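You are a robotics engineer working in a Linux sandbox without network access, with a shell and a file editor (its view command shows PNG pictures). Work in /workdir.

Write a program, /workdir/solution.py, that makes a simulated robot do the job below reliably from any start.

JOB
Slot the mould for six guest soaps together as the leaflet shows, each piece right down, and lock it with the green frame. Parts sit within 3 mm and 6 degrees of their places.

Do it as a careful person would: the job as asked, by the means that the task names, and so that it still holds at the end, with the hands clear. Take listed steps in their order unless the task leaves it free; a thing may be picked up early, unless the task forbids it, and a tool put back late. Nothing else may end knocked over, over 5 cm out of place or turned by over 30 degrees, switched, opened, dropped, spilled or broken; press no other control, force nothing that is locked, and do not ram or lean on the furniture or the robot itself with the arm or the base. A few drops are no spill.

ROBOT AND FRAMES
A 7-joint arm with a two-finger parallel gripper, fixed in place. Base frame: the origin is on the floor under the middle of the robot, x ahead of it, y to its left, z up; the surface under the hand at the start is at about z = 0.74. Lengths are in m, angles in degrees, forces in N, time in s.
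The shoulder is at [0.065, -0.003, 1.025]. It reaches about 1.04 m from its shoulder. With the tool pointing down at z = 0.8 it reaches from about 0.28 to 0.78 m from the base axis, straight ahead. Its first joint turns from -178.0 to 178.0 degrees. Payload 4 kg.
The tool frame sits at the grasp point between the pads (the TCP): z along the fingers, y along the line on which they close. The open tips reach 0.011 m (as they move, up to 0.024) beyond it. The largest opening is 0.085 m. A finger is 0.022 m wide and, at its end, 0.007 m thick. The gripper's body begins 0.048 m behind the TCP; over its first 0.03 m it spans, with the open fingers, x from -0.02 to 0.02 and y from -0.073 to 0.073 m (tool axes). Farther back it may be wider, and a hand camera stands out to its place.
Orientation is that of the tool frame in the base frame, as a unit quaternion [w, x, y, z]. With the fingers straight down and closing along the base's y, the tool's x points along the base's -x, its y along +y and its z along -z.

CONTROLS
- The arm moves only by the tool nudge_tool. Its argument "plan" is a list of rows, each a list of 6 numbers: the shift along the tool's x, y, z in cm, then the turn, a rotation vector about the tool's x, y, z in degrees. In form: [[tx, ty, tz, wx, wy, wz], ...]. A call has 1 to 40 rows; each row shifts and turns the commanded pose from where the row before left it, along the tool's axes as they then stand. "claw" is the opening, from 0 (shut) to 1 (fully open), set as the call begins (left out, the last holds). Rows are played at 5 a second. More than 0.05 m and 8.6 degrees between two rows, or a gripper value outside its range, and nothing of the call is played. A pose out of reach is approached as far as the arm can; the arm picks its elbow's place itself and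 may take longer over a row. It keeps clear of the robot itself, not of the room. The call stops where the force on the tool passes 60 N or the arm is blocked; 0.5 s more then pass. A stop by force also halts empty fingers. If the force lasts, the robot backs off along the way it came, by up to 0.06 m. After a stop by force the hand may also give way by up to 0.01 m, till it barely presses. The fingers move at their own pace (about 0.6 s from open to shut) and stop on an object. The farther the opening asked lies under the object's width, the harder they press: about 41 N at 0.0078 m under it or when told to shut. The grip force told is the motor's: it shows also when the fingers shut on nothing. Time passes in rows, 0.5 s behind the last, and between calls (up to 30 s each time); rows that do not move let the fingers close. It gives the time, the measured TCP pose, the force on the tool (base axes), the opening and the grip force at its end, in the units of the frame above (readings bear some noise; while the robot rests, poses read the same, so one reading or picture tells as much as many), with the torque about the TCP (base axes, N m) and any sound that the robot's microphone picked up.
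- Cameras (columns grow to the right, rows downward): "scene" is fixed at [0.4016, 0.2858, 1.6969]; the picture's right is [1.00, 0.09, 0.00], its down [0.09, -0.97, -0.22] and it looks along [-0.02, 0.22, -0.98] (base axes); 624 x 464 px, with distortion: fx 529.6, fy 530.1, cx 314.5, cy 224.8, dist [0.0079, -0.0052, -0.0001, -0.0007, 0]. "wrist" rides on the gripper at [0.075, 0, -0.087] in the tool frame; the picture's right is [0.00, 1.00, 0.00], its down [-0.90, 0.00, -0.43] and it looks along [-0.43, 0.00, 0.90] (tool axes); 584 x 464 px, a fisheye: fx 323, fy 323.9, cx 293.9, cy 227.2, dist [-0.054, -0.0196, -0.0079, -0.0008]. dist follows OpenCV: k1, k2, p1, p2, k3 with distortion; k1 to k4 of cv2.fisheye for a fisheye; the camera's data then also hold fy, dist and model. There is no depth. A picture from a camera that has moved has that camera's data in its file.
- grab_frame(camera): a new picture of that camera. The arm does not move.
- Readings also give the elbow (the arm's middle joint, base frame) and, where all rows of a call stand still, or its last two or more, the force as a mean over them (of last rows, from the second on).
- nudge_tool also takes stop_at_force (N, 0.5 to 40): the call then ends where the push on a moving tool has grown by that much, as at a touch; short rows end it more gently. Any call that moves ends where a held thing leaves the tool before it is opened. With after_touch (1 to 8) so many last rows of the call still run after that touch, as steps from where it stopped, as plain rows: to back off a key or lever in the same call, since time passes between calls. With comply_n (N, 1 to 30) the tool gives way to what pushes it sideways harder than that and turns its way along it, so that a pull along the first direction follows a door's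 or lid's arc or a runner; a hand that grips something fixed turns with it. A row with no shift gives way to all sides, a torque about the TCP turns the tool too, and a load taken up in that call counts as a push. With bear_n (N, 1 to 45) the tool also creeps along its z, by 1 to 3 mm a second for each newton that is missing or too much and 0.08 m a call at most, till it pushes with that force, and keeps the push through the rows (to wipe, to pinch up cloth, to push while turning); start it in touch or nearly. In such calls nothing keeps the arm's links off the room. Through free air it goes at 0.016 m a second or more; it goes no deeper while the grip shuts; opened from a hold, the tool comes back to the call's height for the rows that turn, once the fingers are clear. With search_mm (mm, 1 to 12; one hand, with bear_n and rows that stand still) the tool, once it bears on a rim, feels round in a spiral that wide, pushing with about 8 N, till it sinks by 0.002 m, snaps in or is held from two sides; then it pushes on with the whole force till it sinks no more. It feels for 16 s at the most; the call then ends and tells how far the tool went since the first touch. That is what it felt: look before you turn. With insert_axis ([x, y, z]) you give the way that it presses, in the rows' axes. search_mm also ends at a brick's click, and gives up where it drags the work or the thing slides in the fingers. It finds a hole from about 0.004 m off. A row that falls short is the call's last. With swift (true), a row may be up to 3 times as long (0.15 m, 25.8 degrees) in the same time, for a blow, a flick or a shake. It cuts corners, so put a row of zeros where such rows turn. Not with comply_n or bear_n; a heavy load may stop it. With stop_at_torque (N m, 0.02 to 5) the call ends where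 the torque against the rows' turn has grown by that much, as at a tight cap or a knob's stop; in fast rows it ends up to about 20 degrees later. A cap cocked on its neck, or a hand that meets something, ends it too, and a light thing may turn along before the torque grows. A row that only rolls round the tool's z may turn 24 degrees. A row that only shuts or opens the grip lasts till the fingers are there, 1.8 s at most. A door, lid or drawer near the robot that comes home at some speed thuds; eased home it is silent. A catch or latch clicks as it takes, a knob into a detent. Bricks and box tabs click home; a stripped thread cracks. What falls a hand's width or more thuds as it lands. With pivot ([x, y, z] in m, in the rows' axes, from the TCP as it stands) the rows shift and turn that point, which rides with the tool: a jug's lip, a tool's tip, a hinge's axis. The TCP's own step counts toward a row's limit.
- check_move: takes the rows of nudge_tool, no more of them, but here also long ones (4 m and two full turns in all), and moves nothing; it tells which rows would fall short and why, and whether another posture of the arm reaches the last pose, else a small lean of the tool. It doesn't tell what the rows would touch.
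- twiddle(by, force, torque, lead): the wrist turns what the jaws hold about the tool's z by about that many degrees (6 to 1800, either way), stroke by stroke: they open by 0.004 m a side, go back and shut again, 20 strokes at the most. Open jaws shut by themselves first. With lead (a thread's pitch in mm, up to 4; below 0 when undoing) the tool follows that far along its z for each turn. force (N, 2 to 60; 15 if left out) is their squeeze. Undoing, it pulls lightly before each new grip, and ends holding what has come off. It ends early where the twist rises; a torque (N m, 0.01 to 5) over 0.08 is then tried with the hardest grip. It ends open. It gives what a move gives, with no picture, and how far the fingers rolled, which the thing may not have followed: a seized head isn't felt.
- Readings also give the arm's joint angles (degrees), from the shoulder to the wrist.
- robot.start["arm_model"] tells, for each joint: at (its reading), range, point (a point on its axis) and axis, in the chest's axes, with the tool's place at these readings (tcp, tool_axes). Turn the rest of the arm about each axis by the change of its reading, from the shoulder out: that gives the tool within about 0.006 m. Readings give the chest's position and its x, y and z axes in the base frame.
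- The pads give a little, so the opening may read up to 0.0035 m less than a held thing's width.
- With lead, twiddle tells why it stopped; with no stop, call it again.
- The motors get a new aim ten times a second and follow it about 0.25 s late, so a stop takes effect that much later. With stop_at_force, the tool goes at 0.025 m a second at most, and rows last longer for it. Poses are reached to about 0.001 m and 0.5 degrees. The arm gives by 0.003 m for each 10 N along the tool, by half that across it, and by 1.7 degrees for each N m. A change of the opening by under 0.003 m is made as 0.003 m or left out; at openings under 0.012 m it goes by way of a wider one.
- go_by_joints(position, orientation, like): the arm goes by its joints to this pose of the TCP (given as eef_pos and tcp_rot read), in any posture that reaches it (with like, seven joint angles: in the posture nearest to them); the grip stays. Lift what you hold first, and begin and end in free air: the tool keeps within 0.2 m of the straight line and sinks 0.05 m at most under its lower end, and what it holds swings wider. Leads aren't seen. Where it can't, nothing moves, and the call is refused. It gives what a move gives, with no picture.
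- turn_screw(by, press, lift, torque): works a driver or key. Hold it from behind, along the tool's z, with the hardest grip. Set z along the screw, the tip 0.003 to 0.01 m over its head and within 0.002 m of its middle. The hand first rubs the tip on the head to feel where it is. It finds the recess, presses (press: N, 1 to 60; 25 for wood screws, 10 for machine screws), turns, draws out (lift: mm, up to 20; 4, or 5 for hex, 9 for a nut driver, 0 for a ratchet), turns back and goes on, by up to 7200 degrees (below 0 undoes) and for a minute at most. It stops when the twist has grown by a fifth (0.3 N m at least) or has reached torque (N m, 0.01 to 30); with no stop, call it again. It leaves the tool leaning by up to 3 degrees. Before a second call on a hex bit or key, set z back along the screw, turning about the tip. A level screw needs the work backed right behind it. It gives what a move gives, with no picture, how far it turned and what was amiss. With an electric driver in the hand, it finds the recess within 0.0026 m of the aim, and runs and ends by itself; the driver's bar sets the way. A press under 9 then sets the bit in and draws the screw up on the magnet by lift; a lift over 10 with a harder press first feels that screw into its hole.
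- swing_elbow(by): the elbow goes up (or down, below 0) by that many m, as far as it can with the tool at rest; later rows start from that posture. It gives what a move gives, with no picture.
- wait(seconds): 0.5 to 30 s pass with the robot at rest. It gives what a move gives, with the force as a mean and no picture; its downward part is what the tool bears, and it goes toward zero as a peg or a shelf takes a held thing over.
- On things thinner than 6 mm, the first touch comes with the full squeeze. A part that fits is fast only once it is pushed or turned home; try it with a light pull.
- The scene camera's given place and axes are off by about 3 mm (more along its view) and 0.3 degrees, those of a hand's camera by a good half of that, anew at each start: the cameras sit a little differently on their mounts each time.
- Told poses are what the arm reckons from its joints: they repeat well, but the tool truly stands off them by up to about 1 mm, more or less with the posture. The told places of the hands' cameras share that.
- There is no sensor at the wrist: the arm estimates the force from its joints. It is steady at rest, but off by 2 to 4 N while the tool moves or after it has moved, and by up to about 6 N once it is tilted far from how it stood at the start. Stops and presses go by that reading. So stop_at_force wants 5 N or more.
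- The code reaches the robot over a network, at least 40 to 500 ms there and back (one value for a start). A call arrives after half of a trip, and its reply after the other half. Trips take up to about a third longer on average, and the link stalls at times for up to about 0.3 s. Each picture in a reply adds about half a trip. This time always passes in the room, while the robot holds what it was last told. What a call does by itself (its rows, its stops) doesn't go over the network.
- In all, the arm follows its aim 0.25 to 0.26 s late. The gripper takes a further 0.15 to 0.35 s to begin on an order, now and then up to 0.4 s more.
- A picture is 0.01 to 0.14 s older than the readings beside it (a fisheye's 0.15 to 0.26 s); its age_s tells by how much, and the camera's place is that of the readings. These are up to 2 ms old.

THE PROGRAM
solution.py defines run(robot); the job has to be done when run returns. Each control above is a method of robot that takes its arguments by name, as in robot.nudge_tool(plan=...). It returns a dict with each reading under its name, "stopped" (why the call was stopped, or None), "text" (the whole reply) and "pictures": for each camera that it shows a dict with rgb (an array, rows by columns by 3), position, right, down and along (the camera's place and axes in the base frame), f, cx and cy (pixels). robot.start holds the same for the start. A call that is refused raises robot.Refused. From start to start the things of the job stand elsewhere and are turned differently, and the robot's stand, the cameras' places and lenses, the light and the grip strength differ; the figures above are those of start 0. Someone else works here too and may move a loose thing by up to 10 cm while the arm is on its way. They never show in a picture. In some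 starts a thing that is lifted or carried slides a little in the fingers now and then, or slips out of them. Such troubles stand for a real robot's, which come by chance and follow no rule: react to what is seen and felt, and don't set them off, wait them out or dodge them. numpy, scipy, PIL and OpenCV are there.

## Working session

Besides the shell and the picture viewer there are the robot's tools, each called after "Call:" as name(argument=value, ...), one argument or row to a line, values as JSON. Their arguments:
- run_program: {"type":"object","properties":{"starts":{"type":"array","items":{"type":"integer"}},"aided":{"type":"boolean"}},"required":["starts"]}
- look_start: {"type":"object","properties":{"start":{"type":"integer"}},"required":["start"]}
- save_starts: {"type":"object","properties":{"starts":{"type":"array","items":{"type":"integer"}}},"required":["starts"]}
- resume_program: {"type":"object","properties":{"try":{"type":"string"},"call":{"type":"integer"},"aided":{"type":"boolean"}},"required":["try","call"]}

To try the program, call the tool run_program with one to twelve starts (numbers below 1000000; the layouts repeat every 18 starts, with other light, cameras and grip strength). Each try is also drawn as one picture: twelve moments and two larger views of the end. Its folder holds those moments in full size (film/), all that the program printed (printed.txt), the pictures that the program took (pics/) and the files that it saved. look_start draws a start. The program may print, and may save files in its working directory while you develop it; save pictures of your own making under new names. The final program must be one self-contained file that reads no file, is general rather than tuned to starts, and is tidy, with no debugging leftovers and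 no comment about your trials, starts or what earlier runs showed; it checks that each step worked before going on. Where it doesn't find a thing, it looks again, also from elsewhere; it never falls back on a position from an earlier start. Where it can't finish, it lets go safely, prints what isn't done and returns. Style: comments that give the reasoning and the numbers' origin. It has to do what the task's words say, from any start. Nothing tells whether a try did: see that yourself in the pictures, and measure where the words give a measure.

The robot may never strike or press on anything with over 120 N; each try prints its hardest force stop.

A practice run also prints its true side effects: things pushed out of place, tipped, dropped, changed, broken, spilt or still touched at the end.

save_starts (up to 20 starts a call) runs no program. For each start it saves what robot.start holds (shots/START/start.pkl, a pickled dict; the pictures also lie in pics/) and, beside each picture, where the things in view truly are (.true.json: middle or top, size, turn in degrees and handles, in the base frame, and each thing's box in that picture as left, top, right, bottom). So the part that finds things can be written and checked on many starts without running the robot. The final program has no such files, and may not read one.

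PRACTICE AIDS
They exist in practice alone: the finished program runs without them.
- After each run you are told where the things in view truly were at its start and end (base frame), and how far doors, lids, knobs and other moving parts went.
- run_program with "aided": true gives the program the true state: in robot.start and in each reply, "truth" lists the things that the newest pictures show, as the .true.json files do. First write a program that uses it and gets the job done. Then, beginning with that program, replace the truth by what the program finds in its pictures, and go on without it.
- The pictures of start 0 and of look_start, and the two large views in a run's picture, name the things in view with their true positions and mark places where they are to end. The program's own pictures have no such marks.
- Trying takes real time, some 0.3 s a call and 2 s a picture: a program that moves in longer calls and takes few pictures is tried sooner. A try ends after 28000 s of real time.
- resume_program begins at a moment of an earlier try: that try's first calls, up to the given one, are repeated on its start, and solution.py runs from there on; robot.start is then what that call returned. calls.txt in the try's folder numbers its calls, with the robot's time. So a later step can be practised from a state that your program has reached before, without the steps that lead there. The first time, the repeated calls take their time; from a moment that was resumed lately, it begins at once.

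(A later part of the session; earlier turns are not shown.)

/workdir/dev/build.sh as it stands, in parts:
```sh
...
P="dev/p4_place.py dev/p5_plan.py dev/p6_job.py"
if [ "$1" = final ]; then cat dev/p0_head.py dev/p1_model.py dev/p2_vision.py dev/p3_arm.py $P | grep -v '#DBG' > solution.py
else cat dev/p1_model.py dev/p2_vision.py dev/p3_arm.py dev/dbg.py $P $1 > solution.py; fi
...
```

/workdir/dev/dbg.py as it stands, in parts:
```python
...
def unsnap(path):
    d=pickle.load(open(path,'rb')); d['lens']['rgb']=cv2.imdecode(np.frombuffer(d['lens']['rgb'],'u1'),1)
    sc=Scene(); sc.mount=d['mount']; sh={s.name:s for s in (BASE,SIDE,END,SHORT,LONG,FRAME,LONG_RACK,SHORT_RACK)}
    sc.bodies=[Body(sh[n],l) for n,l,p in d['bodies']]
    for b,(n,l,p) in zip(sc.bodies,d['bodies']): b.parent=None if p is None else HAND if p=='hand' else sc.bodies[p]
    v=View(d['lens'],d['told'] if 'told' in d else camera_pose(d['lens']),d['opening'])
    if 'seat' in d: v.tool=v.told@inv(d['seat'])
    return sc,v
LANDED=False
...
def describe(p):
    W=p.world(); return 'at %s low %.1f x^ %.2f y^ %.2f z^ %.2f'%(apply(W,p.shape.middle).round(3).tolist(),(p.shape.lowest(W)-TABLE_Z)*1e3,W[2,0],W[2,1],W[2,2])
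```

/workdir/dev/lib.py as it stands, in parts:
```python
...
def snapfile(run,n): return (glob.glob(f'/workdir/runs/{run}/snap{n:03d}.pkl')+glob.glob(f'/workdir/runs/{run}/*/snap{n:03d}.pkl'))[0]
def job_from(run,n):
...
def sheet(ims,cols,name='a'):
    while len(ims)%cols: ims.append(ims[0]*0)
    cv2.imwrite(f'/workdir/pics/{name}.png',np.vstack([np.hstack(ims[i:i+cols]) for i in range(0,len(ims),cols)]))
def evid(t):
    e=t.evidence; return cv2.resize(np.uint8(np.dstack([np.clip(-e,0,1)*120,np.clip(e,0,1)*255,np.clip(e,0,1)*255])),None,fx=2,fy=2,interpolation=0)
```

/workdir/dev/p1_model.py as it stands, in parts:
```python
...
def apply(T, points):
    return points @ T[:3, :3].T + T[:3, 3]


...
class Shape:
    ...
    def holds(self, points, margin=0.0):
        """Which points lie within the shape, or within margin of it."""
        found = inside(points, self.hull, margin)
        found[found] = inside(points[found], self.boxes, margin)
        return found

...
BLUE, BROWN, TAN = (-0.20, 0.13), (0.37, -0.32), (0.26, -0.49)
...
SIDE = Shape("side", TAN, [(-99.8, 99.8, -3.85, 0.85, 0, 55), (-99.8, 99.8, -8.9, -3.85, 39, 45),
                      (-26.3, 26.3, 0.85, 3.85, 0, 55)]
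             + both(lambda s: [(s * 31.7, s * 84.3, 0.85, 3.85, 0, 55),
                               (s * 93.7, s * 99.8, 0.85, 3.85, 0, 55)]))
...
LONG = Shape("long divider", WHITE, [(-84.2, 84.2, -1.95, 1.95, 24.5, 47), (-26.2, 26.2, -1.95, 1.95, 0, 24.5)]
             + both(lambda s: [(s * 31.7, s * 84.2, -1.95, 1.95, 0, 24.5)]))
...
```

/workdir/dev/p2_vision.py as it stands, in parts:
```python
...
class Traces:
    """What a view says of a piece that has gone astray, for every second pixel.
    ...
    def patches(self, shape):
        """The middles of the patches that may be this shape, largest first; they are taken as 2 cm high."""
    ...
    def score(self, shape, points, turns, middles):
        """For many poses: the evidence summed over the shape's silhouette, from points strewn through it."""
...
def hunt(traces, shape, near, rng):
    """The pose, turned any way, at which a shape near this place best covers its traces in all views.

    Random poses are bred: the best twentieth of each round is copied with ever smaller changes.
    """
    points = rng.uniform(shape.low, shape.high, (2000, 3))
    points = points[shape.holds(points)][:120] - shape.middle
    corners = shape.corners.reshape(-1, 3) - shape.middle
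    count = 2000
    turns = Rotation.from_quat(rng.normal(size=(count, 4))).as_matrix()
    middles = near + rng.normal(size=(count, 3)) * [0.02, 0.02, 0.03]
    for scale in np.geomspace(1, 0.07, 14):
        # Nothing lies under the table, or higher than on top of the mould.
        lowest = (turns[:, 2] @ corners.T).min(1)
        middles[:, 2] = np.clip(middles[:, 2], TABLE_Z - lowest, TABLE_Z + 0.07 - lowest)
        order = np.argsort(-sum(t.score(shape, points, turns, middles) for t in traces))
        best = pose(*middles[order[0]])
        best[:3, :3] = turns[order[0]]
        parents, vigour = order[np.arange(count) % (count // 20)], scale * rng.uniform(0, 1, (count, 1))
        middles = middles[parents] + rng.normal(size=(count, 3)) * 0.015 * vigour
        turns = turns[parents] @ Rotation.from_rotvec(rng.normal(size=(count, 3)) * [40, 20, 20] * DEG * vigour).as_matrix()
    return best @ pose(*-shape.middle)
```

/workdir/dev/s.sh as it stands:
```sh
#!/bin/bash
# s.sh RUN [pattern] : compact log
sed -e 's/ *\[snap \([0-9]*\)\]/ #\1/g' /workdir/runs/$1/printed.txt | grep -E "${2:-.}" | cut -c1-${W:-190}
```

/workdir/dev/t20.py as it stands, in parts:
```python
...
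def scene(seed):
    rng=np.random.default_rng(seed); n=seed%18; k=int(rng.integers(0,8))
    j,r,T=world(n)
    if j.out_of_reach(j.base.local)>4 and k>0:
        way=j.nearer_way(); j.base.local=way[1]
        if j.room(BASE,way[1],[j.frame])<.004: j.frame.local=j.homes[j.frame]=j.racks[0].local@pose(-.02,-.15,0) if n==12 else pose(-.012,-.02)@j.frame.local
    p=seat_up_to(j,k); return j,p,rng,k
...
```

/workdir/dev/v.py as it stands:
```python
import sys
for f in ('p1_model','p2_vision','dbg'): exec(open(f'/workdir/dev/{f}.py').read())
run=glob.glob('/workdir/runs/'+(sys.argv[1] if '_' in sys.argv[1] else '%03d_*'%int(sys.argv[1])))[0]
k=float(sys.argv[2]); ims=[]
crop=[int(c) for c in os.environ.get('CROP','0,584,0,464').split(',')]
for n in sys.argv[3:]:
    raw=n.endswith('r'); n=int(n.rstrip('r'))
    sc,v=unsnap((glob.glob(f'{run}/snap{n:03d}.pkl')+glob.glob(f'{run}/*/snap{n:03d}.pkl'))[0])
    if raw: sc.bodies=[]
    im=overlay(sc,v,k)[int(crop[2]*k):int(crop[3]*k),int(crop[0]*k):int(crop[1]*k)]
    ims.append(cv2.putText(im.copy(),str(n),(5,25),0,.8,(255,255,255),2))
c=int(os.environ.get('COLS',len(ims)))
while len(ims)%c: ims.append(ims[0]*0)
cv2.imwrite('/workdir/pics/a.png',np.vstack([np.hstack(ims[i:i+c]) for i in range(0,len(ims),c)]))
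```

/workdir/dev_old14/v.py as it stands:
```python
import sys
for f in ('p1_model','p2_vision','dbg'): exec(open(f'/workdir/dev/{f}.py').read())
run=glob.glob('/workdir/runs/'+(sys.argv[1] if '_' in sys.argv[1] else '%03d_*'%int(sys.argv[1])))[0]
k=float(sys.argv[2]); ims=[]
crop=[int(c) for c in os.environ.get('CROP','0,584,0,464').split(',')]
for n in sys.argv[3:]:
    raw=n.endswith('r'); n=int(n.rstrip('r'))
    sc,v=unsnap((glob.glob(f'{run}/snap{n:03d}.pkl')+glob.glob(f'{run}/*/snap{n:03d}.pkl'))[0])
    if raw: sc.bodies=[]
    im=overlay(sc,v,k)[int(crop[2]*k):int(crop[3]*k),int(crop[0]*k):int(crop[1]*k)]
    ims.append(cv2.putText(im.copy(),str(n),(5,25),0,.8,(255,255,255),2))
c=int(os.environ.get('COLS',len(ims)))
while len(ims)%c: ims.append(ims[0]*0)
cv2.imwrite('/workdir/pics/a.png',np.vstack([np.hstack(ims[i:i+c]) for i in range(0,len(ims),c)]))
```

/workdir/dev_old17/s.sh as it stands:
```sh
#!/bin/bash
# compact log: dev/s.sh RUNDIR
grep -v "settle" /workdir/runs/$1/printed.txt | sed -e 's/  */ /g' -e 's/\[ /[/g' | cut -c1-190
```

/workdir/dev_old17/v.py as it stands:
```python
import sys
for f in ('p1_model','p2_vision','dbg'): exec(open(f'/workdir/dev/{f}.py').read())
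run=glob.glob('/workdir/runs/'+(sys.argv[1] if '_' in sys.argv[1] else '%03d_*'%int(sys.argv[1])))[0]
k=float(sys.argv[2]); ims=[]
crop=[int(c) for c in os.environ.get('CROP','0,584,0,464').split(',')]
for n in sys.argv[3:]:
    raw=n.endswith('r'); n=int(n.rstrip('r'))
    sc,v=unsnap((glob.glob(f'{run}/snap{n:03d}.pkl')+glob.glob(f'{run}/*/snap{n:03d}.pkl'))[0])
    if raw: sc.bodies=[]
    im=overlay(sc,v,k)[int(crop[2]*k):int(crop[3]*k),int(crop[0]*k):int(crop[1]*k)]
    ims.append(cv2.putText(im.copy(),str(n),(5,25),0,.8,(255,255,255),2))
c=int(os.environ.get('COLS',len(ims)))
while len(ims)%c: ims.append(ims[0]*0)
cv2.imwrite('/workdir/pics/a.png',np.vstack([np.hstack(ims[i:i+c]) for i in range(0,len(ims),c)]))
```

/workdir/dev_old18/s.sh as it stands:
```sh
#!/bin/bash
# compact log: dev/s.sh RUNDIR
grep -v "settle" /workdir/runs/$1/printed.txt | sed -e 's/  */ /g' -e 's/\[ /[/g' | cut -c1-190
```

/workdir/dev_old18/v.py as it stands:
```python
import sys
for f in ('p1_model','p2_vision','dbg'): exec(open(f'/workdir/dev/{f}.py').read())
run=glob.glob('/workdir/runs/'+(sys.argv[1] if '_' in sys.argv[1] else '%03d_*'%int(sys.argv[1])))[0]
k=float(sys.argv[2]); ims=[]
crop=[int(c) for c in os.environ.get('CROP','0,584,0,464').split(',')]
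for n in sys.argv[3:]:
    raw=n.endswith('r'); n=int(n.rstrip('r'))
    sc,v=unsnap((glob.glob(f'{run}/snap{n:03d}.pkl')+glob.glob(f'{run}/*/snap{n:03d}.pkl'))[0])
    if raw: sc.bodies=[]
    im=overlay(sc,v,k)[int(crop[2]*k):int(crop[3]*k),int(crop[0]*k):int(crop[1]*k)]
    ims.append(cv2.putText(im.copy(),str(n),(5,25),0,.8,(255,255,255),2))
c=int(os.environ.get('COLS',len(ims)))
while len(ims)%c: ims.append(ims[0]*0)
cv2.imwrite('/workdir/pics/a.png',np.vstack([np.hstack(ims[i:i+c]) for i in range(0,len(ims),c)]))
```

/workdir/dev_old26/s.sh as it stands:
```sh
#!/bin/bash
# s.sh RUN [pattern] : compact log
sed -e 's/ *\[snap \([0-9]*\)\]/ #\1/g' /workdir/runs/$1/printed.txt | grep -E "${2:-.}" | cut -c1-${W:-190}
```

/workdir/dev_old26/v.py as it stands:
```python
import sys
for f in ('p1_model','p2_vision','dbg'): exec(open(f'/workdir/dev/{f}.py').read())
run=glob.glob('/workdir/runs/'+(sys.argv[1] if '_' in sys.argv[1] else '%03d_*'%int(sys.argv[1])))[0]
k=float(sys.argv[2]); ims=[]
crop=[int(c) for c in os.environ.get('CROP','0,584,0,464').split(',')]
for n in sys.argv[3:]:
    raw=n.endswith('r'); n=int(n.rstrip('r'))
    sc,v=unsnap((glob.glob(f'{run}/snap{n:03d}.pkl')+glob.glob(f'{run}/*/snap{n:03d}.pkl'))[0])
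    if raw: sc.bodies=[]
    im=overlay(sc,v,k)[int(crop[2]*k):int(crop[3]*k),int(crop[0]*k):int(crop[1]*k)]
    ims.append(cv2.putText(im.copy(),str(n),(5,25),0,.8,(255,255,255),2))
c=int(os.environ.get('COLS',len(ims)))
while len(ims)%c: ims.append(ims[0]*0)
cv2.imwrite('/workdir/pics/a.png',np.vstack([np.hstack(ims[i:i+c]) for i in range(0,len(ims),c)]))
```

```bash
cd /workdir; W=230 dev/s.sh 029_start17 | sed -n '/FLUNG/,/#29/p' | head -60; echo; W=200 dev/s.sh 029_start16 '####|BRING|RESCUE|SLIDE|swing ref|FAILED|SLID|DROP|LOSE|RECOV|SOUND|make out|TAKE|STAND|PUT|set down|lifted|MOVED|slid|press'
```

```text
#### FLUNG side share 0.15 93.9
DROPPED None [0.4896, 0.4408, 0.8841] 93.9
LOSE side
   make out side [0.1  0.05 0.11 0.04] at [0.493, 0.438, 0.857] low 87.7 x^ 0.02 y^ -0.01 z^ 1.00 T:[ -7.2  44.3 -82.8] tilt 21
 #9 #10 #11    patches [0.49 0.44] [[0.512, 0.508]]
   make out side [0.16 0.19 0.14 0.2  0.13 0.2  0.12 0.17] at [0.458, 0.478, 0.814] low 2.3 x^ 0.48 y^ -0.35 z^ 0.80 T:[ -4.6  30.1 -34.5] tilt 21
 #12 #13 #14    patches [0.51 0.51] [[0.519, 0.519]]
   make out side [0.23 0.2  0.17 0.19 0.08 0.08 0.13 0.06] at [0.463, 0.498, 0.847] low 9.8 x^ -0.82 y^ -0.28 z^ -0.50 T:[43.  59.  42.5] tilt 21
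 #15 #16 #17    patches [0.52 0.03] [[0.564, 0.036], [0.445, -0.105], [0.553, 0.025], [0.42, -0.098]]
   make out side [0.13 0.16 0.1  0.11 0.11 0.08 0.09 0.08] at [0.511, -0.014, 0.878] low 43.8 x^ -0.90 y^ -0.43 z^ 0.07 T:[-105.   473.4   32.4] tilt 21
 #18 #19 #20    make out side [0.1  0.1  0.1  0.08 0.1  0.17 0.13 0.14] at [0.544, -0.037, 0.849] low 28.9 x^ 0.60 y^ -0.49 z^ 0.63 T:[-255.3  276.2  341.9] tilt 21
 #21 #22 #23    patches [0.39 0.39] [[0.389, 0.383]]
   make out side [0.15 0.13 0.18 0.15 0.87 0.21 0.23 0.42] at [0.453, 0.457, 0.774] low 6.0 x^ -0.00 y^ -0.36 z^ 0.93 T:[-0.  -0.  -0.1] tilt 21
 #24 #25 #26 RECOVERED side stray
   grasps [ 3.   4.4  4.4  5.8  5.8  7.2  7.2  7.   8.5  8.4  8.6  8.6  8.4  9.9  9.8 10.   9.9  9.8 10.  11.2]
RESCUE side opening 30 cost 3.0 tilt 9 to [0.428, 0.478, 0.746] up 1.00 clock 224.5
   swung [ 54.  44.   0.  49.   9.  88. -10.] [53.3, 44.4, -1.2, 49.2, 9.7, 87.8, -9.7] 243.1 None
   before grasp 0.75 [ 0.03  0.13 -0.42 -0.17 -0.11 -0.11]
 #27    at grasp [-0.5   0.43  0.14 -0.15 -0.05  0.19] [-1.0, 1.3, 1.5]
 #28    width 0.0177 [4.8, -4.7, 1.1]
   lifted True width 0.0167
 #29    stopped: stopped in row 7: the force on the tool changed by as much as was aske [-0.7, 1.1, 1.2] [] [54.2, 53.3, -0.8, 66.5, 10.8, 62.2, -15.3]

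#### SHOVED base [-54.04 -44.49] 0 123.0
 #18 MOVED
 #21    held 0.85 0.86 [-0.1   0.18  3.2   0.02 -0.21 -0.19] w 0.0127 T:[-0.2 -0.2 -0.3] tilt 1 SLID
   SOUND None ['heard: thud']
#### FLUNG end share 0.25 209.8
DROPPED None [0.6412, 0.3038, 0.8849] 209.8
LOSE end
   make out end [0.12 0.05 0.12 0.05] at [0.642, 0.304, 0.864] low 99.7 x^ 0.02 y^ 0.02 z^ 1.00 T:[   1.9   14.  -120.5] tilt 90
   make out end [0.98 0.97 0.98 0.97 0.98 0.97 0.98 0.97] at [0.651, 0.29, 0.743] low -0.8 x^ -0.00 y^ 1.00 z^ -0.01 T:[ 0.2  0.8 -0.2] tilt 90
 #34 #35 #36 RECOVERED end stray
 #38 #39 #40 SLIDE end [34.53 20.18] tilt 0 clock 280.9
   at press [ 0.12  0.51  0.17  0.04  0.11 -0.29] [0.2, 2.8, 3.1]
 #41    slid [34.44 20.67 -0.07] [-3.6, -0.7, 8.8]
 #42 LOSE end
   make out end [0.92 0.92 0.92 0.92] at [0.684, 0.31, 0.744] low -1.2 x^ -0.01 y^ 1.00 z^ 0.02 T:[ 0.3  0.5 -0.3] tilt 90
 #43 #44 #45 RECOVERED end stray
RESCUE end opening 61 cost 4.6 tilt 19 to [0.725, 0.166, 0.744] up 0.00 clock 372.6
 #51 LOSE end
   make out end [0.94 0.94 0.94 0.94] at [0.684, 0.31, 0.744] low -0.9 x^ -0.01 y^ 1.00 z^ 0.02 T:[ 0.2  0.4 -0.1] tilt 90
 #52 #53 #54 RECOVERED end stray
RESCUE end opening 61 cost 4.6 tilt 20 to [0.725, 0.166, 0.744] up 0.00 clock 455.1
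 #60 LOSE end
   make out end [0.94 0.93 0.94 0.93] at [0.684, 0.31, 0.743] low -0.9 x^ -0.00 y^ 1.00 z^ 0.02 T:[ 0.3  0.6 -0.2] tilt 90
 #61 #62 #63 RECOVERED end stray
RESCUE end opening 61 cost 4.6 tilt 20 to [0.725, 0.166, 0.744] up 0.00 clock 536.8
 #69 LOSE end
   make out end [0.93 0.93 0.93 0.93] at [0.684, 0.31, 0.743] low -1.3 x^ -0.00 y^ -1.00 z^ -0.02 T:[ 0.3 -1.1  0.2] tilt 90
 #70 #71 #72 RECOVERED end stray
RESCUE end opening 61 cost 4.6 tilt 20 to [0.759, 0.133, 0.744] up 0.00 clock 617.9
 #78 LOSE end
   make out end [0.87 0.87 0.87 0.87] at [0.684, 0.31, 0.743] low -1.4 x^ -0.01 y^ 1.00 z^ 0.03 T:[0.2 0.6 0.1] tilt 90
 #79 #80 #81 RECOVERED end stray
RESCUE end opening 54 cost 6.0 tilt 20 to [0.725, 0.166, 0.744] up 0.00 clock 703.4
   lifted True width 0.0467
   set down 0 0 [ 1.39  0.63 -2.25 -0.19  0.14  0.18] 2.6 [-0.6, 1.7, 1.9]
LOSE end
   make out end [0.96 0.96 0.96 0.96] at [0.743, 0.15, 0.743] low -1.0 x^ -0.00 y^ -1.00 z^ 0.00 T:[ 0.  -1.  -0.4] tilt 90
 #89 #90 #91 RECOVERED end stray
RESCUE end opening 61 cost -2.8 tilt 0 to [0.658, 0.156, 0.797] up -0.00 clock 777.3
   lifted True width 0.0467
   set down 0 0 [ 0.   -0.13 -1.77  0.07 -0.02  0.12] 1.8 [-1.7, 2.2, 4.3]
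LOSE end
   make out end [0.93 0.93 0.93 0.93] at [0.658, 0.18, 0.797] low 52.8 x^ -0.01 y^ -1.00 z^ 0.00 T:[ 0.3 -0.   0.5] tilt 90
 #99 #100 #101 RECOVERED end stray
RESCUE end opening 30 cost 4.4 tilt 60 to [0.677, 0.243, 0.746] up 1.00 clock 871.3
   lifted True width 0.0081
   held 0.23 0.73 [-1.12 -0.06  9.74  0.    3.37  0.07] w 0.0081 T:[0.2 0.3 0.7] tilt 4 SLID
 #109    set down 0 0 [-0.07 -0.23  1.    0.11 -0.19 -0.29] -1.0 [-1.2, -0.3, 3.0]
LOSE end
   make out end [0.75 0.67 0.75 0.67] at [0.677, 0.244, 0.769] low 5.4 x^ -0.00 y^ 0.01 z^ 1.00 T:[ 0.5  0.4 -0.2] tilt 0
 #110 #111 #112 RECOVERED end stock
#### SHOVED base [  0.77 -19.99] 10 1110.2
 #148 MOVED
 #149 PUT BACK
   held 0.37 0.86 [ 0.25 -0.08  5.57 -0.    0.06 -0.07] w 0.0041 T:[ 0.6  0.5 -1. ] tilt 1 SLID
 #150    set down 0 0 [-0.29  0.1   0.01 -0.15 -0.18 -0.13] -0.0 [-1.3, 0.6, 5.4]
LOSE short divider
   make out short divider [0.91 0.9  0.91 0.9 ] at [0.624, 0.125, 0.769] low 5.3 x^ 0.00 y^ 0.01 z^ 1.00 T:[-0.9 -0.2  1.1] tilt 0
 #151 #152 #153 RECOVERED short divider stock
 #155 #156 #157 LOSE short divider
   make out short divider [0.08 0.02 0.08 0.02] at [0.535, 0.409, 0.774] low 8.7 x^ -0.03 y^ -0.02 z^ 1.00 T:[ -2.9 -56.7   4.2] tilt 0
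   make out short divider [0.44 0.92 0.44 0.92 0.63 0.96 0.63 0.96] at [0.577, 0.371, 0.779] low 15.3 x^ -0.00 y^ -0.01 z^ 1.00 T:[0.1 0.6 0.2] tilt 0
 #161 #162 #163 RECOVERED short divider seated
DROPPED stopped in row 6: the held thing left the tool; the commanded pose is now the measured one [0.5901, 0.2319, 0.8846] 1246.4
LOSE short divider
   make out short divider [0.15 0.07 0.15 0.07] at [0.59, 0.233, 0.863] low 99.0 x^ -0.00 y^ 0.03 z^ 1.00 T:[-45.2 -55.7 -91.4] tilt 1
   make out short divider [0.97 0.9  0.97 0.9  0.97 0.9  0.97 0.9 ] at [0.596, 0.163, 0.769] low 5.5 x^ -0.00 y^ -0.01 z^ 1.00 T:[-0.3 -0.1  0.9] tilt 1
 #172 #173 #174 RECOVERED short divider stray
RESCUE short divider opening 26 cost 0.0 tilt 1 to [0.624, 0.125, 0.746] up 1.00 clock 1291.4
   lifted True width 0.0041
 #181    SOUND None ['heard: thud']
DROPPED stopped in row 6: the held thing left the tool; the commanded pose is now the measured one [0.5948, 0.1649, 1.0003] 1326.6
LOSE short divider
   make out short divider [0.21 0.12 0.21 0.12] at [0.595, 0.164, 0.978] low 213.5 x^ 0.02 y^ 0.02 z^ 1.00 T:[ -49.1    6.7 -210.1] tilt 28
   make out short divider [0.34 0.48 0.34 0.48 0.38 0.51 0.38 0.51] at [0.634, 0.189, 0.771] low 8.7 x^ 0.00 y^ 0.47 z^ 0.88 T:[-0.  -1.1 -3.5] tilt 28
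   make out short divider [0.42 0.48 0.42 0.48 0.64 0.44 0.64 0.44] at [0.633, 0.19, 0.768] low 8.1 x^ 0.00 y^ 0.63 z^ 0.78 T:[-0.1 -1.4  0.2] tilt 28
 #188 #189 #190 RECOVERED short divider stray
RESCUE short divider opening 30 cost 1.5 tilt 24 to [0.624, 0.125, 0.746] up 1.00 clock 1399.9
   lifted True width 0.0041
 #197    swing refused [13. 39.  0. 58.  0. 82. 33.]
 #198    set down 0 0 [-0.45  0.3  -0.58  0.18  0.01  0.15] 0.6 [-0.2, -0.2, 4.6]
LOSE short divider
   make out short divider [0.94 0.88 0.94 0.88] at [0.623, 0.125, 0.769] low 6.0 x^ -0.00 y^ -0.00 z^ 1.00 T:[ 0.2 -0.3 -0.5] tilt 0
 #199 #200 #201 RECOVERED short divider stock
#### SHOVED frame [-79.52   8.76] 0 1598.2
 #235 #236 #### DONE 1656.6
```

```bash
cd /workdir; COLS=3 python3 dev/v.py 029_start17 0.9 9r 10r 11r 25 28 29r 30r 31r 32r
```

```text
(no output)
```

View /workdir/pics/a.png

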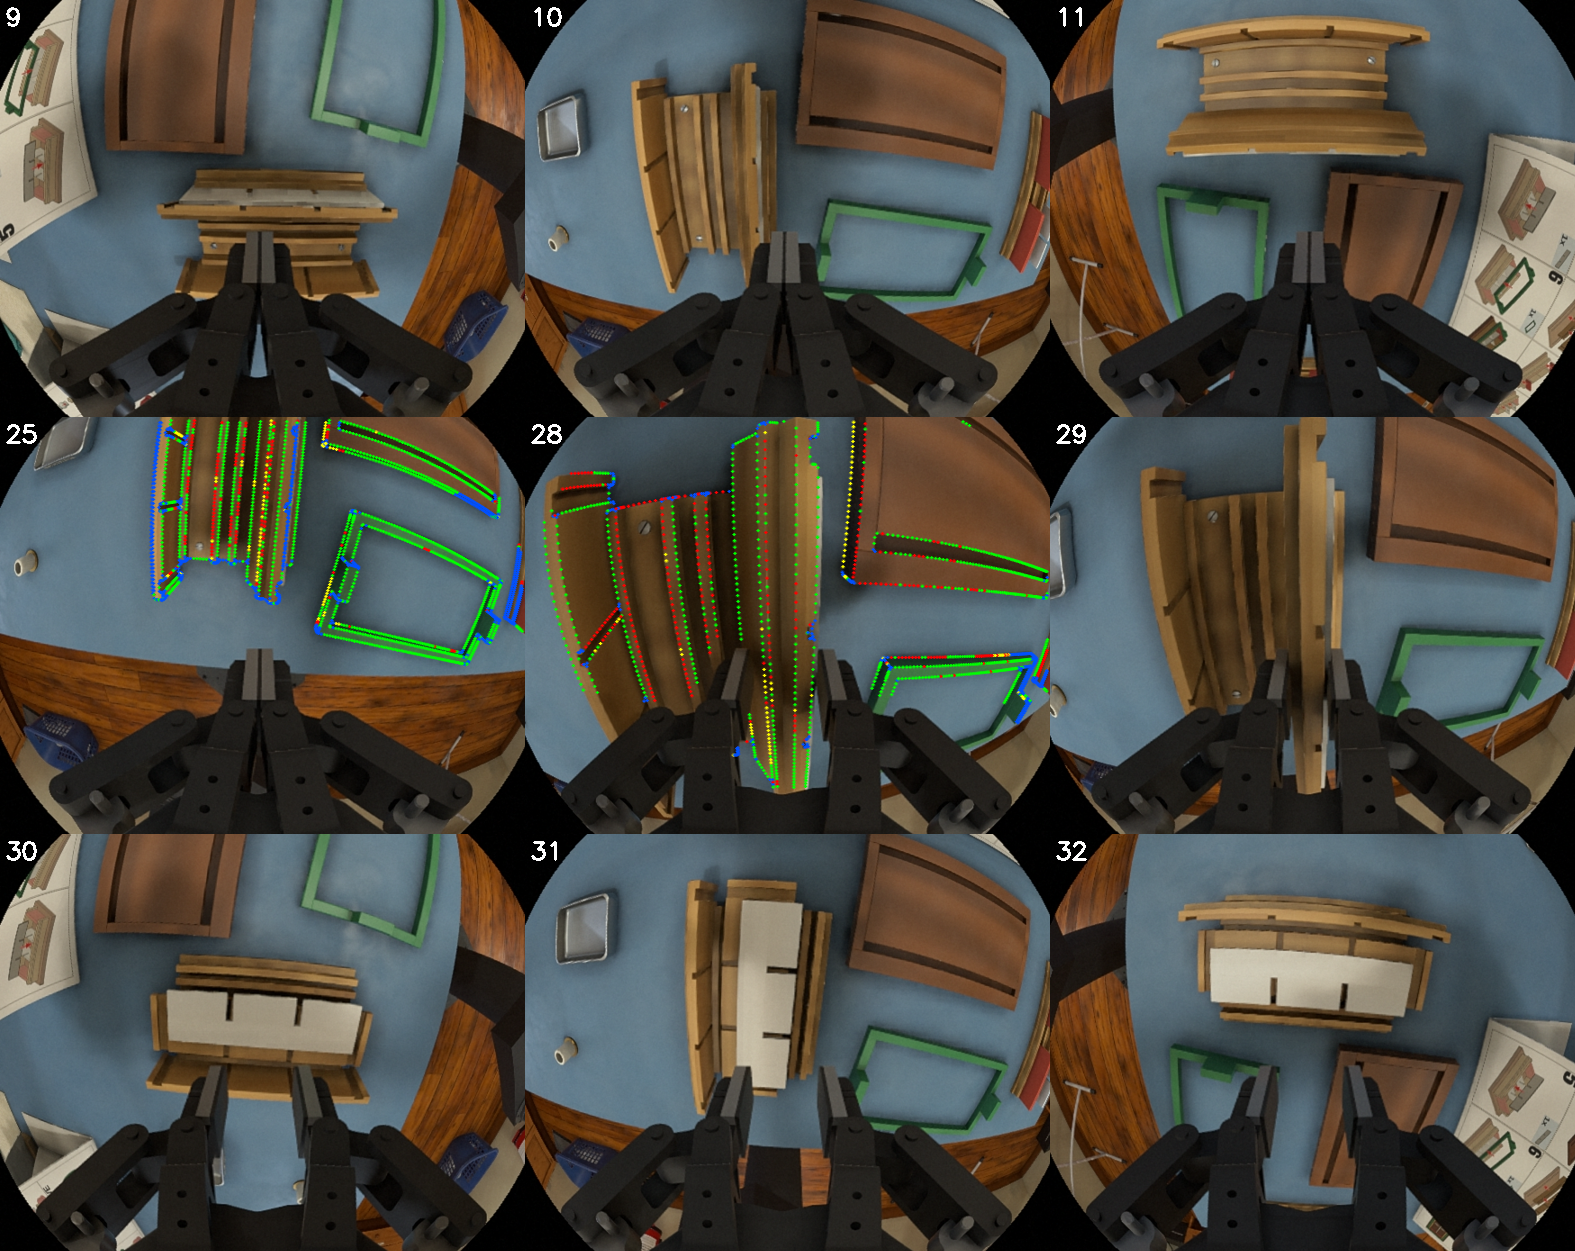

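```bash
cd /workdir; W=220 dev/s.sh 029_start16 | sed -n '/#43 #44 #45/,/#52 #53/p'; cat dev/t20.py; echo ------; cat dev/t22.py; echo -----; cat dev/lib.py
```

```text
 #43 #44 #45 RECOVERED end stray
   settle base match 0.85 moved [ 0.11 -0.23  0.17  0.05  0.07  0.  ]
 #46 AUDIT [0.94 0.98] lean [-0.49 -0.05]
 #47 #48 #49    grasps []
   grasps []
   grasps [4.6 4.6 6.  6. ]
RESCUE end opening 61 cost 4.6 tilt 19 to [0.725, 0.166, 0.744] up 0.00 clock 372.6
   swung [23. 42.  0. 56. -8. 64. 27.] [22.7, 42.5, -1.0, 55.6, -7.1, 63.9, 26.9] 379.6 None
   before grasp 0.77 [-0.25 -0.47  0.07  0.09 -0.08  0.08]
 #50    stopped: stopped in row 11: the force on the tool changed by as much as was ask [-1.1, 0.9, 2.2] [] [21.8, 57.3, -3.3, 70.1, -7.2, 34.4, 30.4]
   at grasp [ 1.41  1.4  -7.81 -0.07  0.02 -0.15] [-1.1, 0.9, 2.2]
 #51 LOSE end
   make out end [0.94 0.94 0.94 0.94] at [0.684, 0.31, 0.744] low -0.9 x^ -0.01 y^ 1.00 z^ 0.02 T:[ 0.2  0.4 -0.1] tilt 90
 #52 #53 #54 RECOVERED end stray
# plausible resting poses of fallen pieces (quasi-static random descent) -> /tmp/drops.pkl
exec(open('/workdir/dev/lib.py').read())
from multiprocessing import Pool
say=lambda *a:None
def scene(seed):
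    rng=np.random.default_rng(seed); n=seed%18; k=int(rng.integers(0,8))
    j,r,T=world(n)
    if j.out_of_reach(j.base.local)>4 and k>0:
        way=j.nearer_way(); j.base.local=way[1]
        if j.room(BASE,way[1],[j.frame])<.004: j.frame.local=j.homes[j.frame]=j.racks[0].local@pose(-.02,-.15,0) if n==12 else pose(-.012,-.02)@j.frame.local
    p=seat_up_to(j,k); return j,p,rng,k
import mujoco
def q(T): return ' '.join(map(str,np.roll(Rotation.from_matrix(T[:3,:3]).as_quat(),1)))
def v3(v): return ' '.join('%.6f'%x for x in v)
def one(seed):
    j,p,rng,k=scene(seed); sh=p.shape
    seat=j.base.local@j.free_seats(sh)[0][0]; home=p.local; u=min(1,rng.uniform(0,1.2))
    dy=(heading(seat)-heading(home)+90)%180-90
    xy=home[:2,3]+u*(seat[:2,3]-home[:2,3])+rng.normal(size=2)*.002
    T=pose(*xy,.835-rng.uniform(0,.008),yaw=heading(home)+u*dy+rng.normal()*1,pitch=rng.normal()*3,roll=rng.normal()*1)
    d=(seat-home)[:2,3]; vel=d/np.linalg.norm(d)*(.14 if u<1 else rng.uniform(0,.08))
    x='<mujoco><option timestep="0.0005" cone="elliptic"/><default><geom friction="0.5" density="700" solref="0.004 1"/></default><worldbody><geom type="plane" size="2 2 1" pos="0 0 .74"/>'
    movers=[b for b in j.scene.bodies if b not in j.racks]
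    for b in j.scene.bodies:
        W=T if b is p else b.world()
        x+='<body pos="%s" quat="%s">'%(v3(W[:3,3]),q(W))+('<freejoint/>' if b in movers else '')
        for lo,hi in b.shape.boxes: x+='<geom type="box" pos="%s" size="%s"/>'%(v3((lo+hi)/2),v3((hi-lo)/2))
        x+='</body>'
    m=mujoco.MjModel.from_xml_string(x+'</worldbody></mujoco>'); D=mujoco.MjData(m); i=movers.index(p)
    D.qvel[6*i:6*i+2]=vel; D.qvel[6*i+3:6*i+6]=rng.normal(size=3)*.3
    mujoco.mj_step(m,D,3000)
    out=[]
    for i,b in enumerate(movers):
        w=D.qpos[7*i:7*i+7]; W=pose(*w[:3]); W[:3,:3]=Rotation.from_quat(np.roll(w[3:],-1)).as_matrix(); out.append(W)
    return seed,out,u
def restore(seed,out):
    j,p,rng,k=scene(seed); movers=[b for b in j.scene.bodies if b not in j.racks]; strays=[]
    for b,W in zip(movers,out):
        if b is p or not within(b.world(),W,spread(3,3,3,9,3,3)):
            if b is j.base: b.local=W; continue
            if b.shape is FRAME and b is not p: b.local=W; continue
            j.seats.pop(b,None); b.parent,b.local=None,W; strays.append(b)
    return j,p,k,strays
if __name__=='__main__':
    t=time.time(); res=Pool(2).map(one,range(int(sys.argv[1])),1); pickle.dump(res,open('/tmp/drops.pkl','wb')); print(time.time()-t)
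------
exec(open("/workdir/dev/t21.py").read().split("\nif __name__")[0])
def render(items,at,az=225,el=55,size=.36,n=330):
    cam=pose(*at,yaw=az,pitch=-el)@pose(x=.9); eye=cam[:3,3]
    u=np.linspace(-size/2,size/2,n); P=apply(cam@pose(x=-.9),np.stack([np.zeros((n,n)),*np.meshgrid(u,-u)],-1).reshape(-1,3)); rays=P-eye
    depth=(TABLE_Z-eye[2])/rays[:,2]; col=np.tile([200,160,120.],(len(rays),1))
    for sh,W,c in items:
        h=sh.hit(W,eye,rays); m=h<depth; col[m]=c; depth=np.minimum(depth,h)
    X=(eye+rays*depth[:,None]).reshape(n,n,3); N=np.cross(np.gradient(X,axis=0),np.gradient(X,axis=1)); N/=np.linalg.norm(N,axis=2,keepdims=True)+1e-12
    l=np.array([-.5,-.2,.84]); return np.uint8(col.reshape(n,n,3)*(.35+.65*np.abs(N@l))[...,None])
COL={BASE:(60,90,150),SIDE:(90,180,230),END:(70,70,240),SHORT:(250,250,250),LONG:(250,250,250),FRAME:(80,200,80),LONG_RACK:(60,140,180),SHORT_RACK:(60,140,180)}
if __name__=='__main__':
    ims=[]
    for seed in map(int,sys.argv[1:]):
        j,p,k,strays=restore(seed,res[seed][1])
        im=render([(b.shape,b.world(),(255,120,255) if b is p else COL[b.shape]) for b in j.scene.bodies],apply(p.local,p.shape.middle))
        ims.append(cv2.putText(im,str(seed),(5,22),0,.7,(0,0,0),2))
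    sheet(ims,min(5,len(ims)))
-----
import sys,time
for f in ('p1_model','p2_vision','p3_arm','dbg','p4_place','p5_plan','p6_job'): exec(compile(open(f'/workdir/dev/{f}.py').read(),f,'exec'))
class R:
    Refused=Exception
def world(n):
    r=R(); r.start=pickle.load(open(f'/workdir/shots/{n}/start.pkl','rb')); j=Job(r)
    T=json.load(open(glob.glob(f'/workdir/shots/{n}/pics/*scene.true.json')[0]))
    T=T if isinstance(T,list) else T['things']
    g=lambda name:[t for t in T if t['name']==name]
    b=g('mould base')[0]; j.base.local=pose(*b['centre'][:2],.74,b['yaw'])
    f=g('clamping frame')[0]; j.frame.local=pose(*f['centre'][:2],.74,f['yaw'])
    l=np.array(g('long divider')[0]['centre'][:2]); ss=sorted([np.array(t['centre'][:2]) for t in g('mould side')],key=lambda c:np.linalg.norm(c-l))
    d=l-ss[0]; yaw=np.degrees(np.arctan2(d[1],d[0]))-90
    j.racks[0].local=pose(*l,.74,yaw)@pose(y=-.044)
    e=np.mean([t['centre'][:2] for t in g('mould end')],0); s=np.mean([t['centre'][:2] for t in g('short divider')],0); d=s-e
    j.racks[1].local=pose(*(e+s)/2,.74,np.degrees(np.arctan2(d[1],d[0]))-90)
    for p in j.pieces[:-1]: p.local,p.parent=p.world(),None
    j.homes={p:p.local for p in j.pieces}
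    return j,r,T
def seat_up_to(j,k):
    """seat the first k pieces in leaflet order"""
    todo=sorted(j.pieces,key=lambda p:ORDER.index(p.shape))
    for p in todo[:k]:
        s=j.free_seats(p.shape)[0][0]; j.seats[p]=s; p.local,p.parent=s,j.base
    return todo[k] if k<8 else None
def snapfile(run,n): return (glob.glob(f'/workdir/runs/{run}/snap{n:03d}.pkl')+glob.glob(f'/workdir/runs/{run}/*/snap{n:03d}.pkl'))[0]
def job_from(run,n):
    sc,v=unsnap(snapfile(run,n)); j,_,_=world(int(run.split('start')[1])%18)
    j.scene=sc; b=sc.bodies; j.base=b[0]; j.racks=b[1:3]; old=j.pieces; j.pieces=b[3:]; j.frame=next((p for p in b if p.shape is FRAME),None)
    j.homes={p:next(o.local for o in old if o.shape is p.shape) for p in j.pieces}
    for p in j.pieces:
        if p.parent is j.base:
            cands=[s@pose(yaw=a) for k,ss in STEPS if k is p.shape for s in ss for a in (0,180)]
            j.seats[p]=min(cands,key=lambda s:np.linalg.norm(gap(s,p.local)*[1,1,1,.1,.1,.1]))
        if p.parent is HAND: j.held=p
    return j,v
def sheet(ims,cols,name='a'):
    while len(ims)%cols: ims.append(ims[0]*0)
    cv2.imwrite(f'/workdir/pics/{name}.png',np.vstack([np.hstack(ims[i:i+cols]) for i in range(0,len(ims),cols)]))
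def evid(t):
    e=t.evidence; return cv2.resize(np.uint8(np.dstack([np.clip(-e,0,1)*120,np.clip(e,0,1)*255,np.clip(e,0,1)*255])),None,fx=2,fy=2,interpolation=0)
```

```bash
cd /workdir; COLS=3 python3 dev/v.py 029_start16 0.8 41r 44 50 51 59 60
```

```text
(no output)
```

View /workdir/pics/a.png

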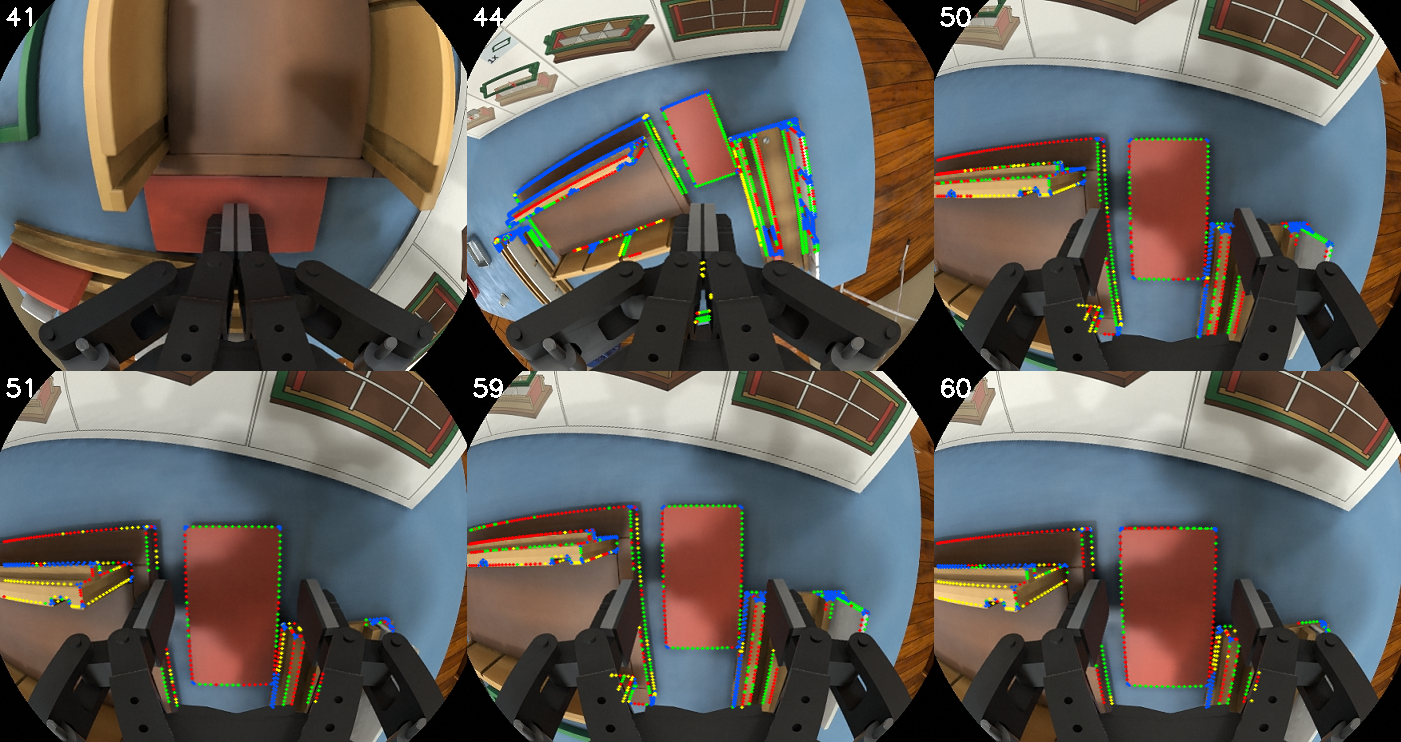

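```bash
cd /workdir; sed -i "s/    return sc,v$/    v.truth=d.get('truth')\n    return sc,v/" dev/dbg.py; export OMP_NUM_THREADS=1 OPENBLAS_NUM_THREADS=1; time python3 dev/t25.py | tee /tmp/t25_old.txt
```

```text
Still running in the background as job /tmp/bash_jobs.1000/6ebd555fa3da (pid 7640).
```

```bash
cd /workdir; python3 - <<'EOF'
def sub(f,a,b):
    s=open(f).read(); assert s.count(a)==1,(f,a,s.count(a)); open(f,'w').write(s.replace(a,b))
sub('dev/p2_vision.py','''    middles = near + rng.normal(size=(count, 3)) * [0.02, 0.02, 0.03]
''','''    middles = near + rng.normal(size=(count, 3)) * [0.02, 0.02, 0.03]
    # The patch may be just one end of it, since a side hardly shows against a rack of the same wood.
    middles[::2] -= np.einsum("nij,nj->ni", turns, rng.choice(points, count))[::2]
''')
EOF
sleep 240; cat /tmp/t25_old.txt
```

```text
('020_start2', 14, 'end') 1 +++ 9s
('020_start2', 21, 'short divider') 1 +++ 9s
('020_start2', 28, 'side') 1 ++- 11s
('020_start2', 34, 'side') 3 +++ 11s
('020_start2', 48, 'long divider') 1 +++ 9s
('020_start2', 54, 'long divider') 1 +++ 9s
('020_start6', 14, 'long divider') 1 +W+ 9s
('020_start6', 28, 'short divider') 2 +++ 8s
('020_start6', 35, 'end') 1 +++ 8s
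('020_start6', 42, 'side') 1 +++ 10s
('021_start30', 23, 'frame') 1 +++ 12s
('022_start2', 14, 'end') 1 +++ 9s
('022_start2', 28, 'short divider') 1 +++ 8s
('022_start2', 34, 'short divider') 1 +++ 8s
('022_start2', 48, 'side') 1 +++ 9s
('022_start2', 54, 'side') 2 +++ 12s
('022_start2', 64, 'side') 2 -+- 18s
('022_start2', 78, 'long divider') 1 +++ 8s
('022_start2', 84, 'long divider') 2 +++ 8s
('022_start2', 91, 'long divider') 1 +WW 8s
('022_start6', 14, 'long divider') 1 +++ 8s
('022_start6', 20, 'long divider') 2 +++ 8s
('022_start6', 34, 'short divider') 2 +++ 7s
('022_start6', 40, 'short divider') 2 +++ 8s
('022_start6', 54, 'end') 1 +++ 8s
('022_start6', 60, 'end') 1 +++ 8s
('022_start6', 66, 'end') 1 +++ 8s
('022_start6', 72, 'end') 2 +++ 7s
('022_start6', 78, 'end') 2 +++ 8s
('028_start3', 32, 'end') 1 +-- 7s
('028_start3', 110, 'frame') 1 +++ 10s
('028_start7', 62, 'short divider') 3 +++ 7s
('028_start7', 100, 'long divider') 3 +++ 7s
('028_start7', 110, 'long divider') 1 +++ 7s
('029_start16', 36, 'end') 1 +++ 7s
('029_start16', 45, 'end') 1 +++ 7s
('029_start16', 54, 'end') 1 +++ 7s
('029_start16', 63, 'end') 1 +++ 7s
('029_start16', 72, 'end') 1 +++ 7s
('029_start16', 81, 'end') 1 +++ 7s
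('029_start16', 91, 'end') 1 +++ 7s
('029_start16', 101, 'end') 1 +++ 6s
('029_start16', 163, 'short divider') 2 ++W 7s
('029_start16', 174, 'short divider') 1 +++ 7s
('029_start16', 190, 'short divider') 1 +++ 7s
('029_start17', 26, 'side') 1 --- 8s
('029_start17', 11, 'side') 1 --- 8s
('029_start17', 14, 'side') 1 --- 8s
('029_start17', 32, 'side') 1 --- 8s
('029_start17', 35, 'side') 1 --- 8s
('029_start17', 32, 'long divider') 1 +++ 7s
129 of 153 wrong 4
```

```bash
cd /workdir; export OMP_NUM_THREADS=1 OPENBLAS_NUM_THREADS=1; python3 dev/t25.py '029_start17|028_start3 32|022_start2 (64|91)|020_start2 28'
cat > dev/t26.py <<'EOF'
exec(open('/workdir/dev/t25.py').read().split("\nif __name__")[0])
ims=[]
j,v=job_from('029_start17',26); true1=j.scene.bodies[-1].local
for n in (11,32):
    run='029_start17'
    j,v=job_from(run,n); views=[unsnap(snapfile(run,k))[1] for k in (n-2,n-1,n)]
    p=j.scene.bodies.pop()
    if n==32: next(b for b in j.scene.bodies if b.shape is LONG).local=pickle.load(open('/tmp/L.pkl','rb'))
    traces=[Traces(j.scene,v,TAN) for v in views]
    pts=j.rng.uniform(SIDE.low,SIDE.high,(2000,3)); pts=pts[SIDE.holds(pts)][:400]-SIDE.middle
    sc=lambda T:[round(float(t.score(SIDE,pts,T[None,:3,:3],apply(T,SIDE.middle)[None])[0]),4) for t in traces]
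    print([np.round(t.patches(SIDE),3).tolist() for t in traces])
    if n==11: print('true',sc(true1))
    for _ in range(4):
        p.local=hunt(traces,SIDE,traces[1].patches(SIDE)[0],j.rng); print(sc(p.local),describe(p))
    for t,v in zip(traces,views): ims.append(cv2.addWeighted(evid(t)[:464,:584],.5,np.uint8(v.rgb[:,:,::-1]*255),.6,0))
sheet(ims,3)
EOF
python3 dev/t26.py
```

```text
('020_start2', 28, 'side') 1 -+- 9s
('022_start2', 64, 'side') 2 --+ 15s
('022_start2', 91, 'long divider') 1 W+W 8s
('028_start3', 32, 'end') 1 --- 7s
('029_start17', 26, 'side') 1 +-- 9s
('029_start17', 11, 'side') 1 --- 9s
('029_start17', 14, 'side') 1 --- 9s
('029_start17', 32, 'side') 1 --- 8s
('029_start17', 35, 'side') 1 --- 8s
('029_start17', 32, 'long divider') 1 +++ 7s
7 of 30 wrong 2
[[[0.378, 0.201, 0.76], [0.512, 0.529, 0.76], [0.374, 0.392, 0.76]], [[0.512, 0.508, 0.76]], [[0.468, 0.454, 0.76], [0.252, 0.34, 0.76], [0.245, 0.2, 0.76], [0.291, 0.275, 0.76]]]
true [-0.0097, 0.0088, 0.0838]
[0.0067, 0.0085, 0.0896] at [0.454, 0.457, 0.787] low 16.9 x^ 0.03 y^ -0.48 z^ 0.88
[0.0001, -0.0158, 0.0479] at [0.46, 0.487, 0.823] low 3.0 x^ 0.59 y^ -0.47 z^ 0.66
[0.0112, 0.0053, 0.0812] at [0.457, 0.457, 0.781] low 13.8 x^ 0.02 y^ 0.42 z^ 0.91
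[0.0115, 0.0002, 0.0905] at [0.452, 0.457, 0.782] low 11.1 x^ 0.04 y^ -0.42 z^ -0.91
[[[0.492, 0.546, 0.76], [0.344, 0.219, 0.76], [0.357, 0.414, 0.76]], [[0.494, 0.543, 0.76], [0.286, 0.212, 0.76], [0.335, 0.294, 0.76], [0.37, 0.397, 0.76]], [[0.494, 0.548, 0.76], [0.361, 0.417, 0.76], [0.221, 0.355, 0.76], [0.295, -0.027, 0.76]]]
[-0.0013, 0.0, -0.001] at [0.671, 0.531, 0.812] low 3.6 x^ 0.54 y^ 0.67 z^ -0.50
[-0.0101, -0.0024, 0.0142] at [0.417, 0.503, 0.774] low 2.5 x^ -0.05 y^ 0.37 z^ -0.93
[-0.0037, -0.008, 0.0007] at [0.422, 0.494, 0.761] low 2.3 x^ -0.08 y^ 0.95 z^ -0.29
[0.008, 0.0073, 0.0212] at [0.428, 0.484, 0.763] low 10.5 x^ -0.05 y^ -1.00 z^ 0.05
```

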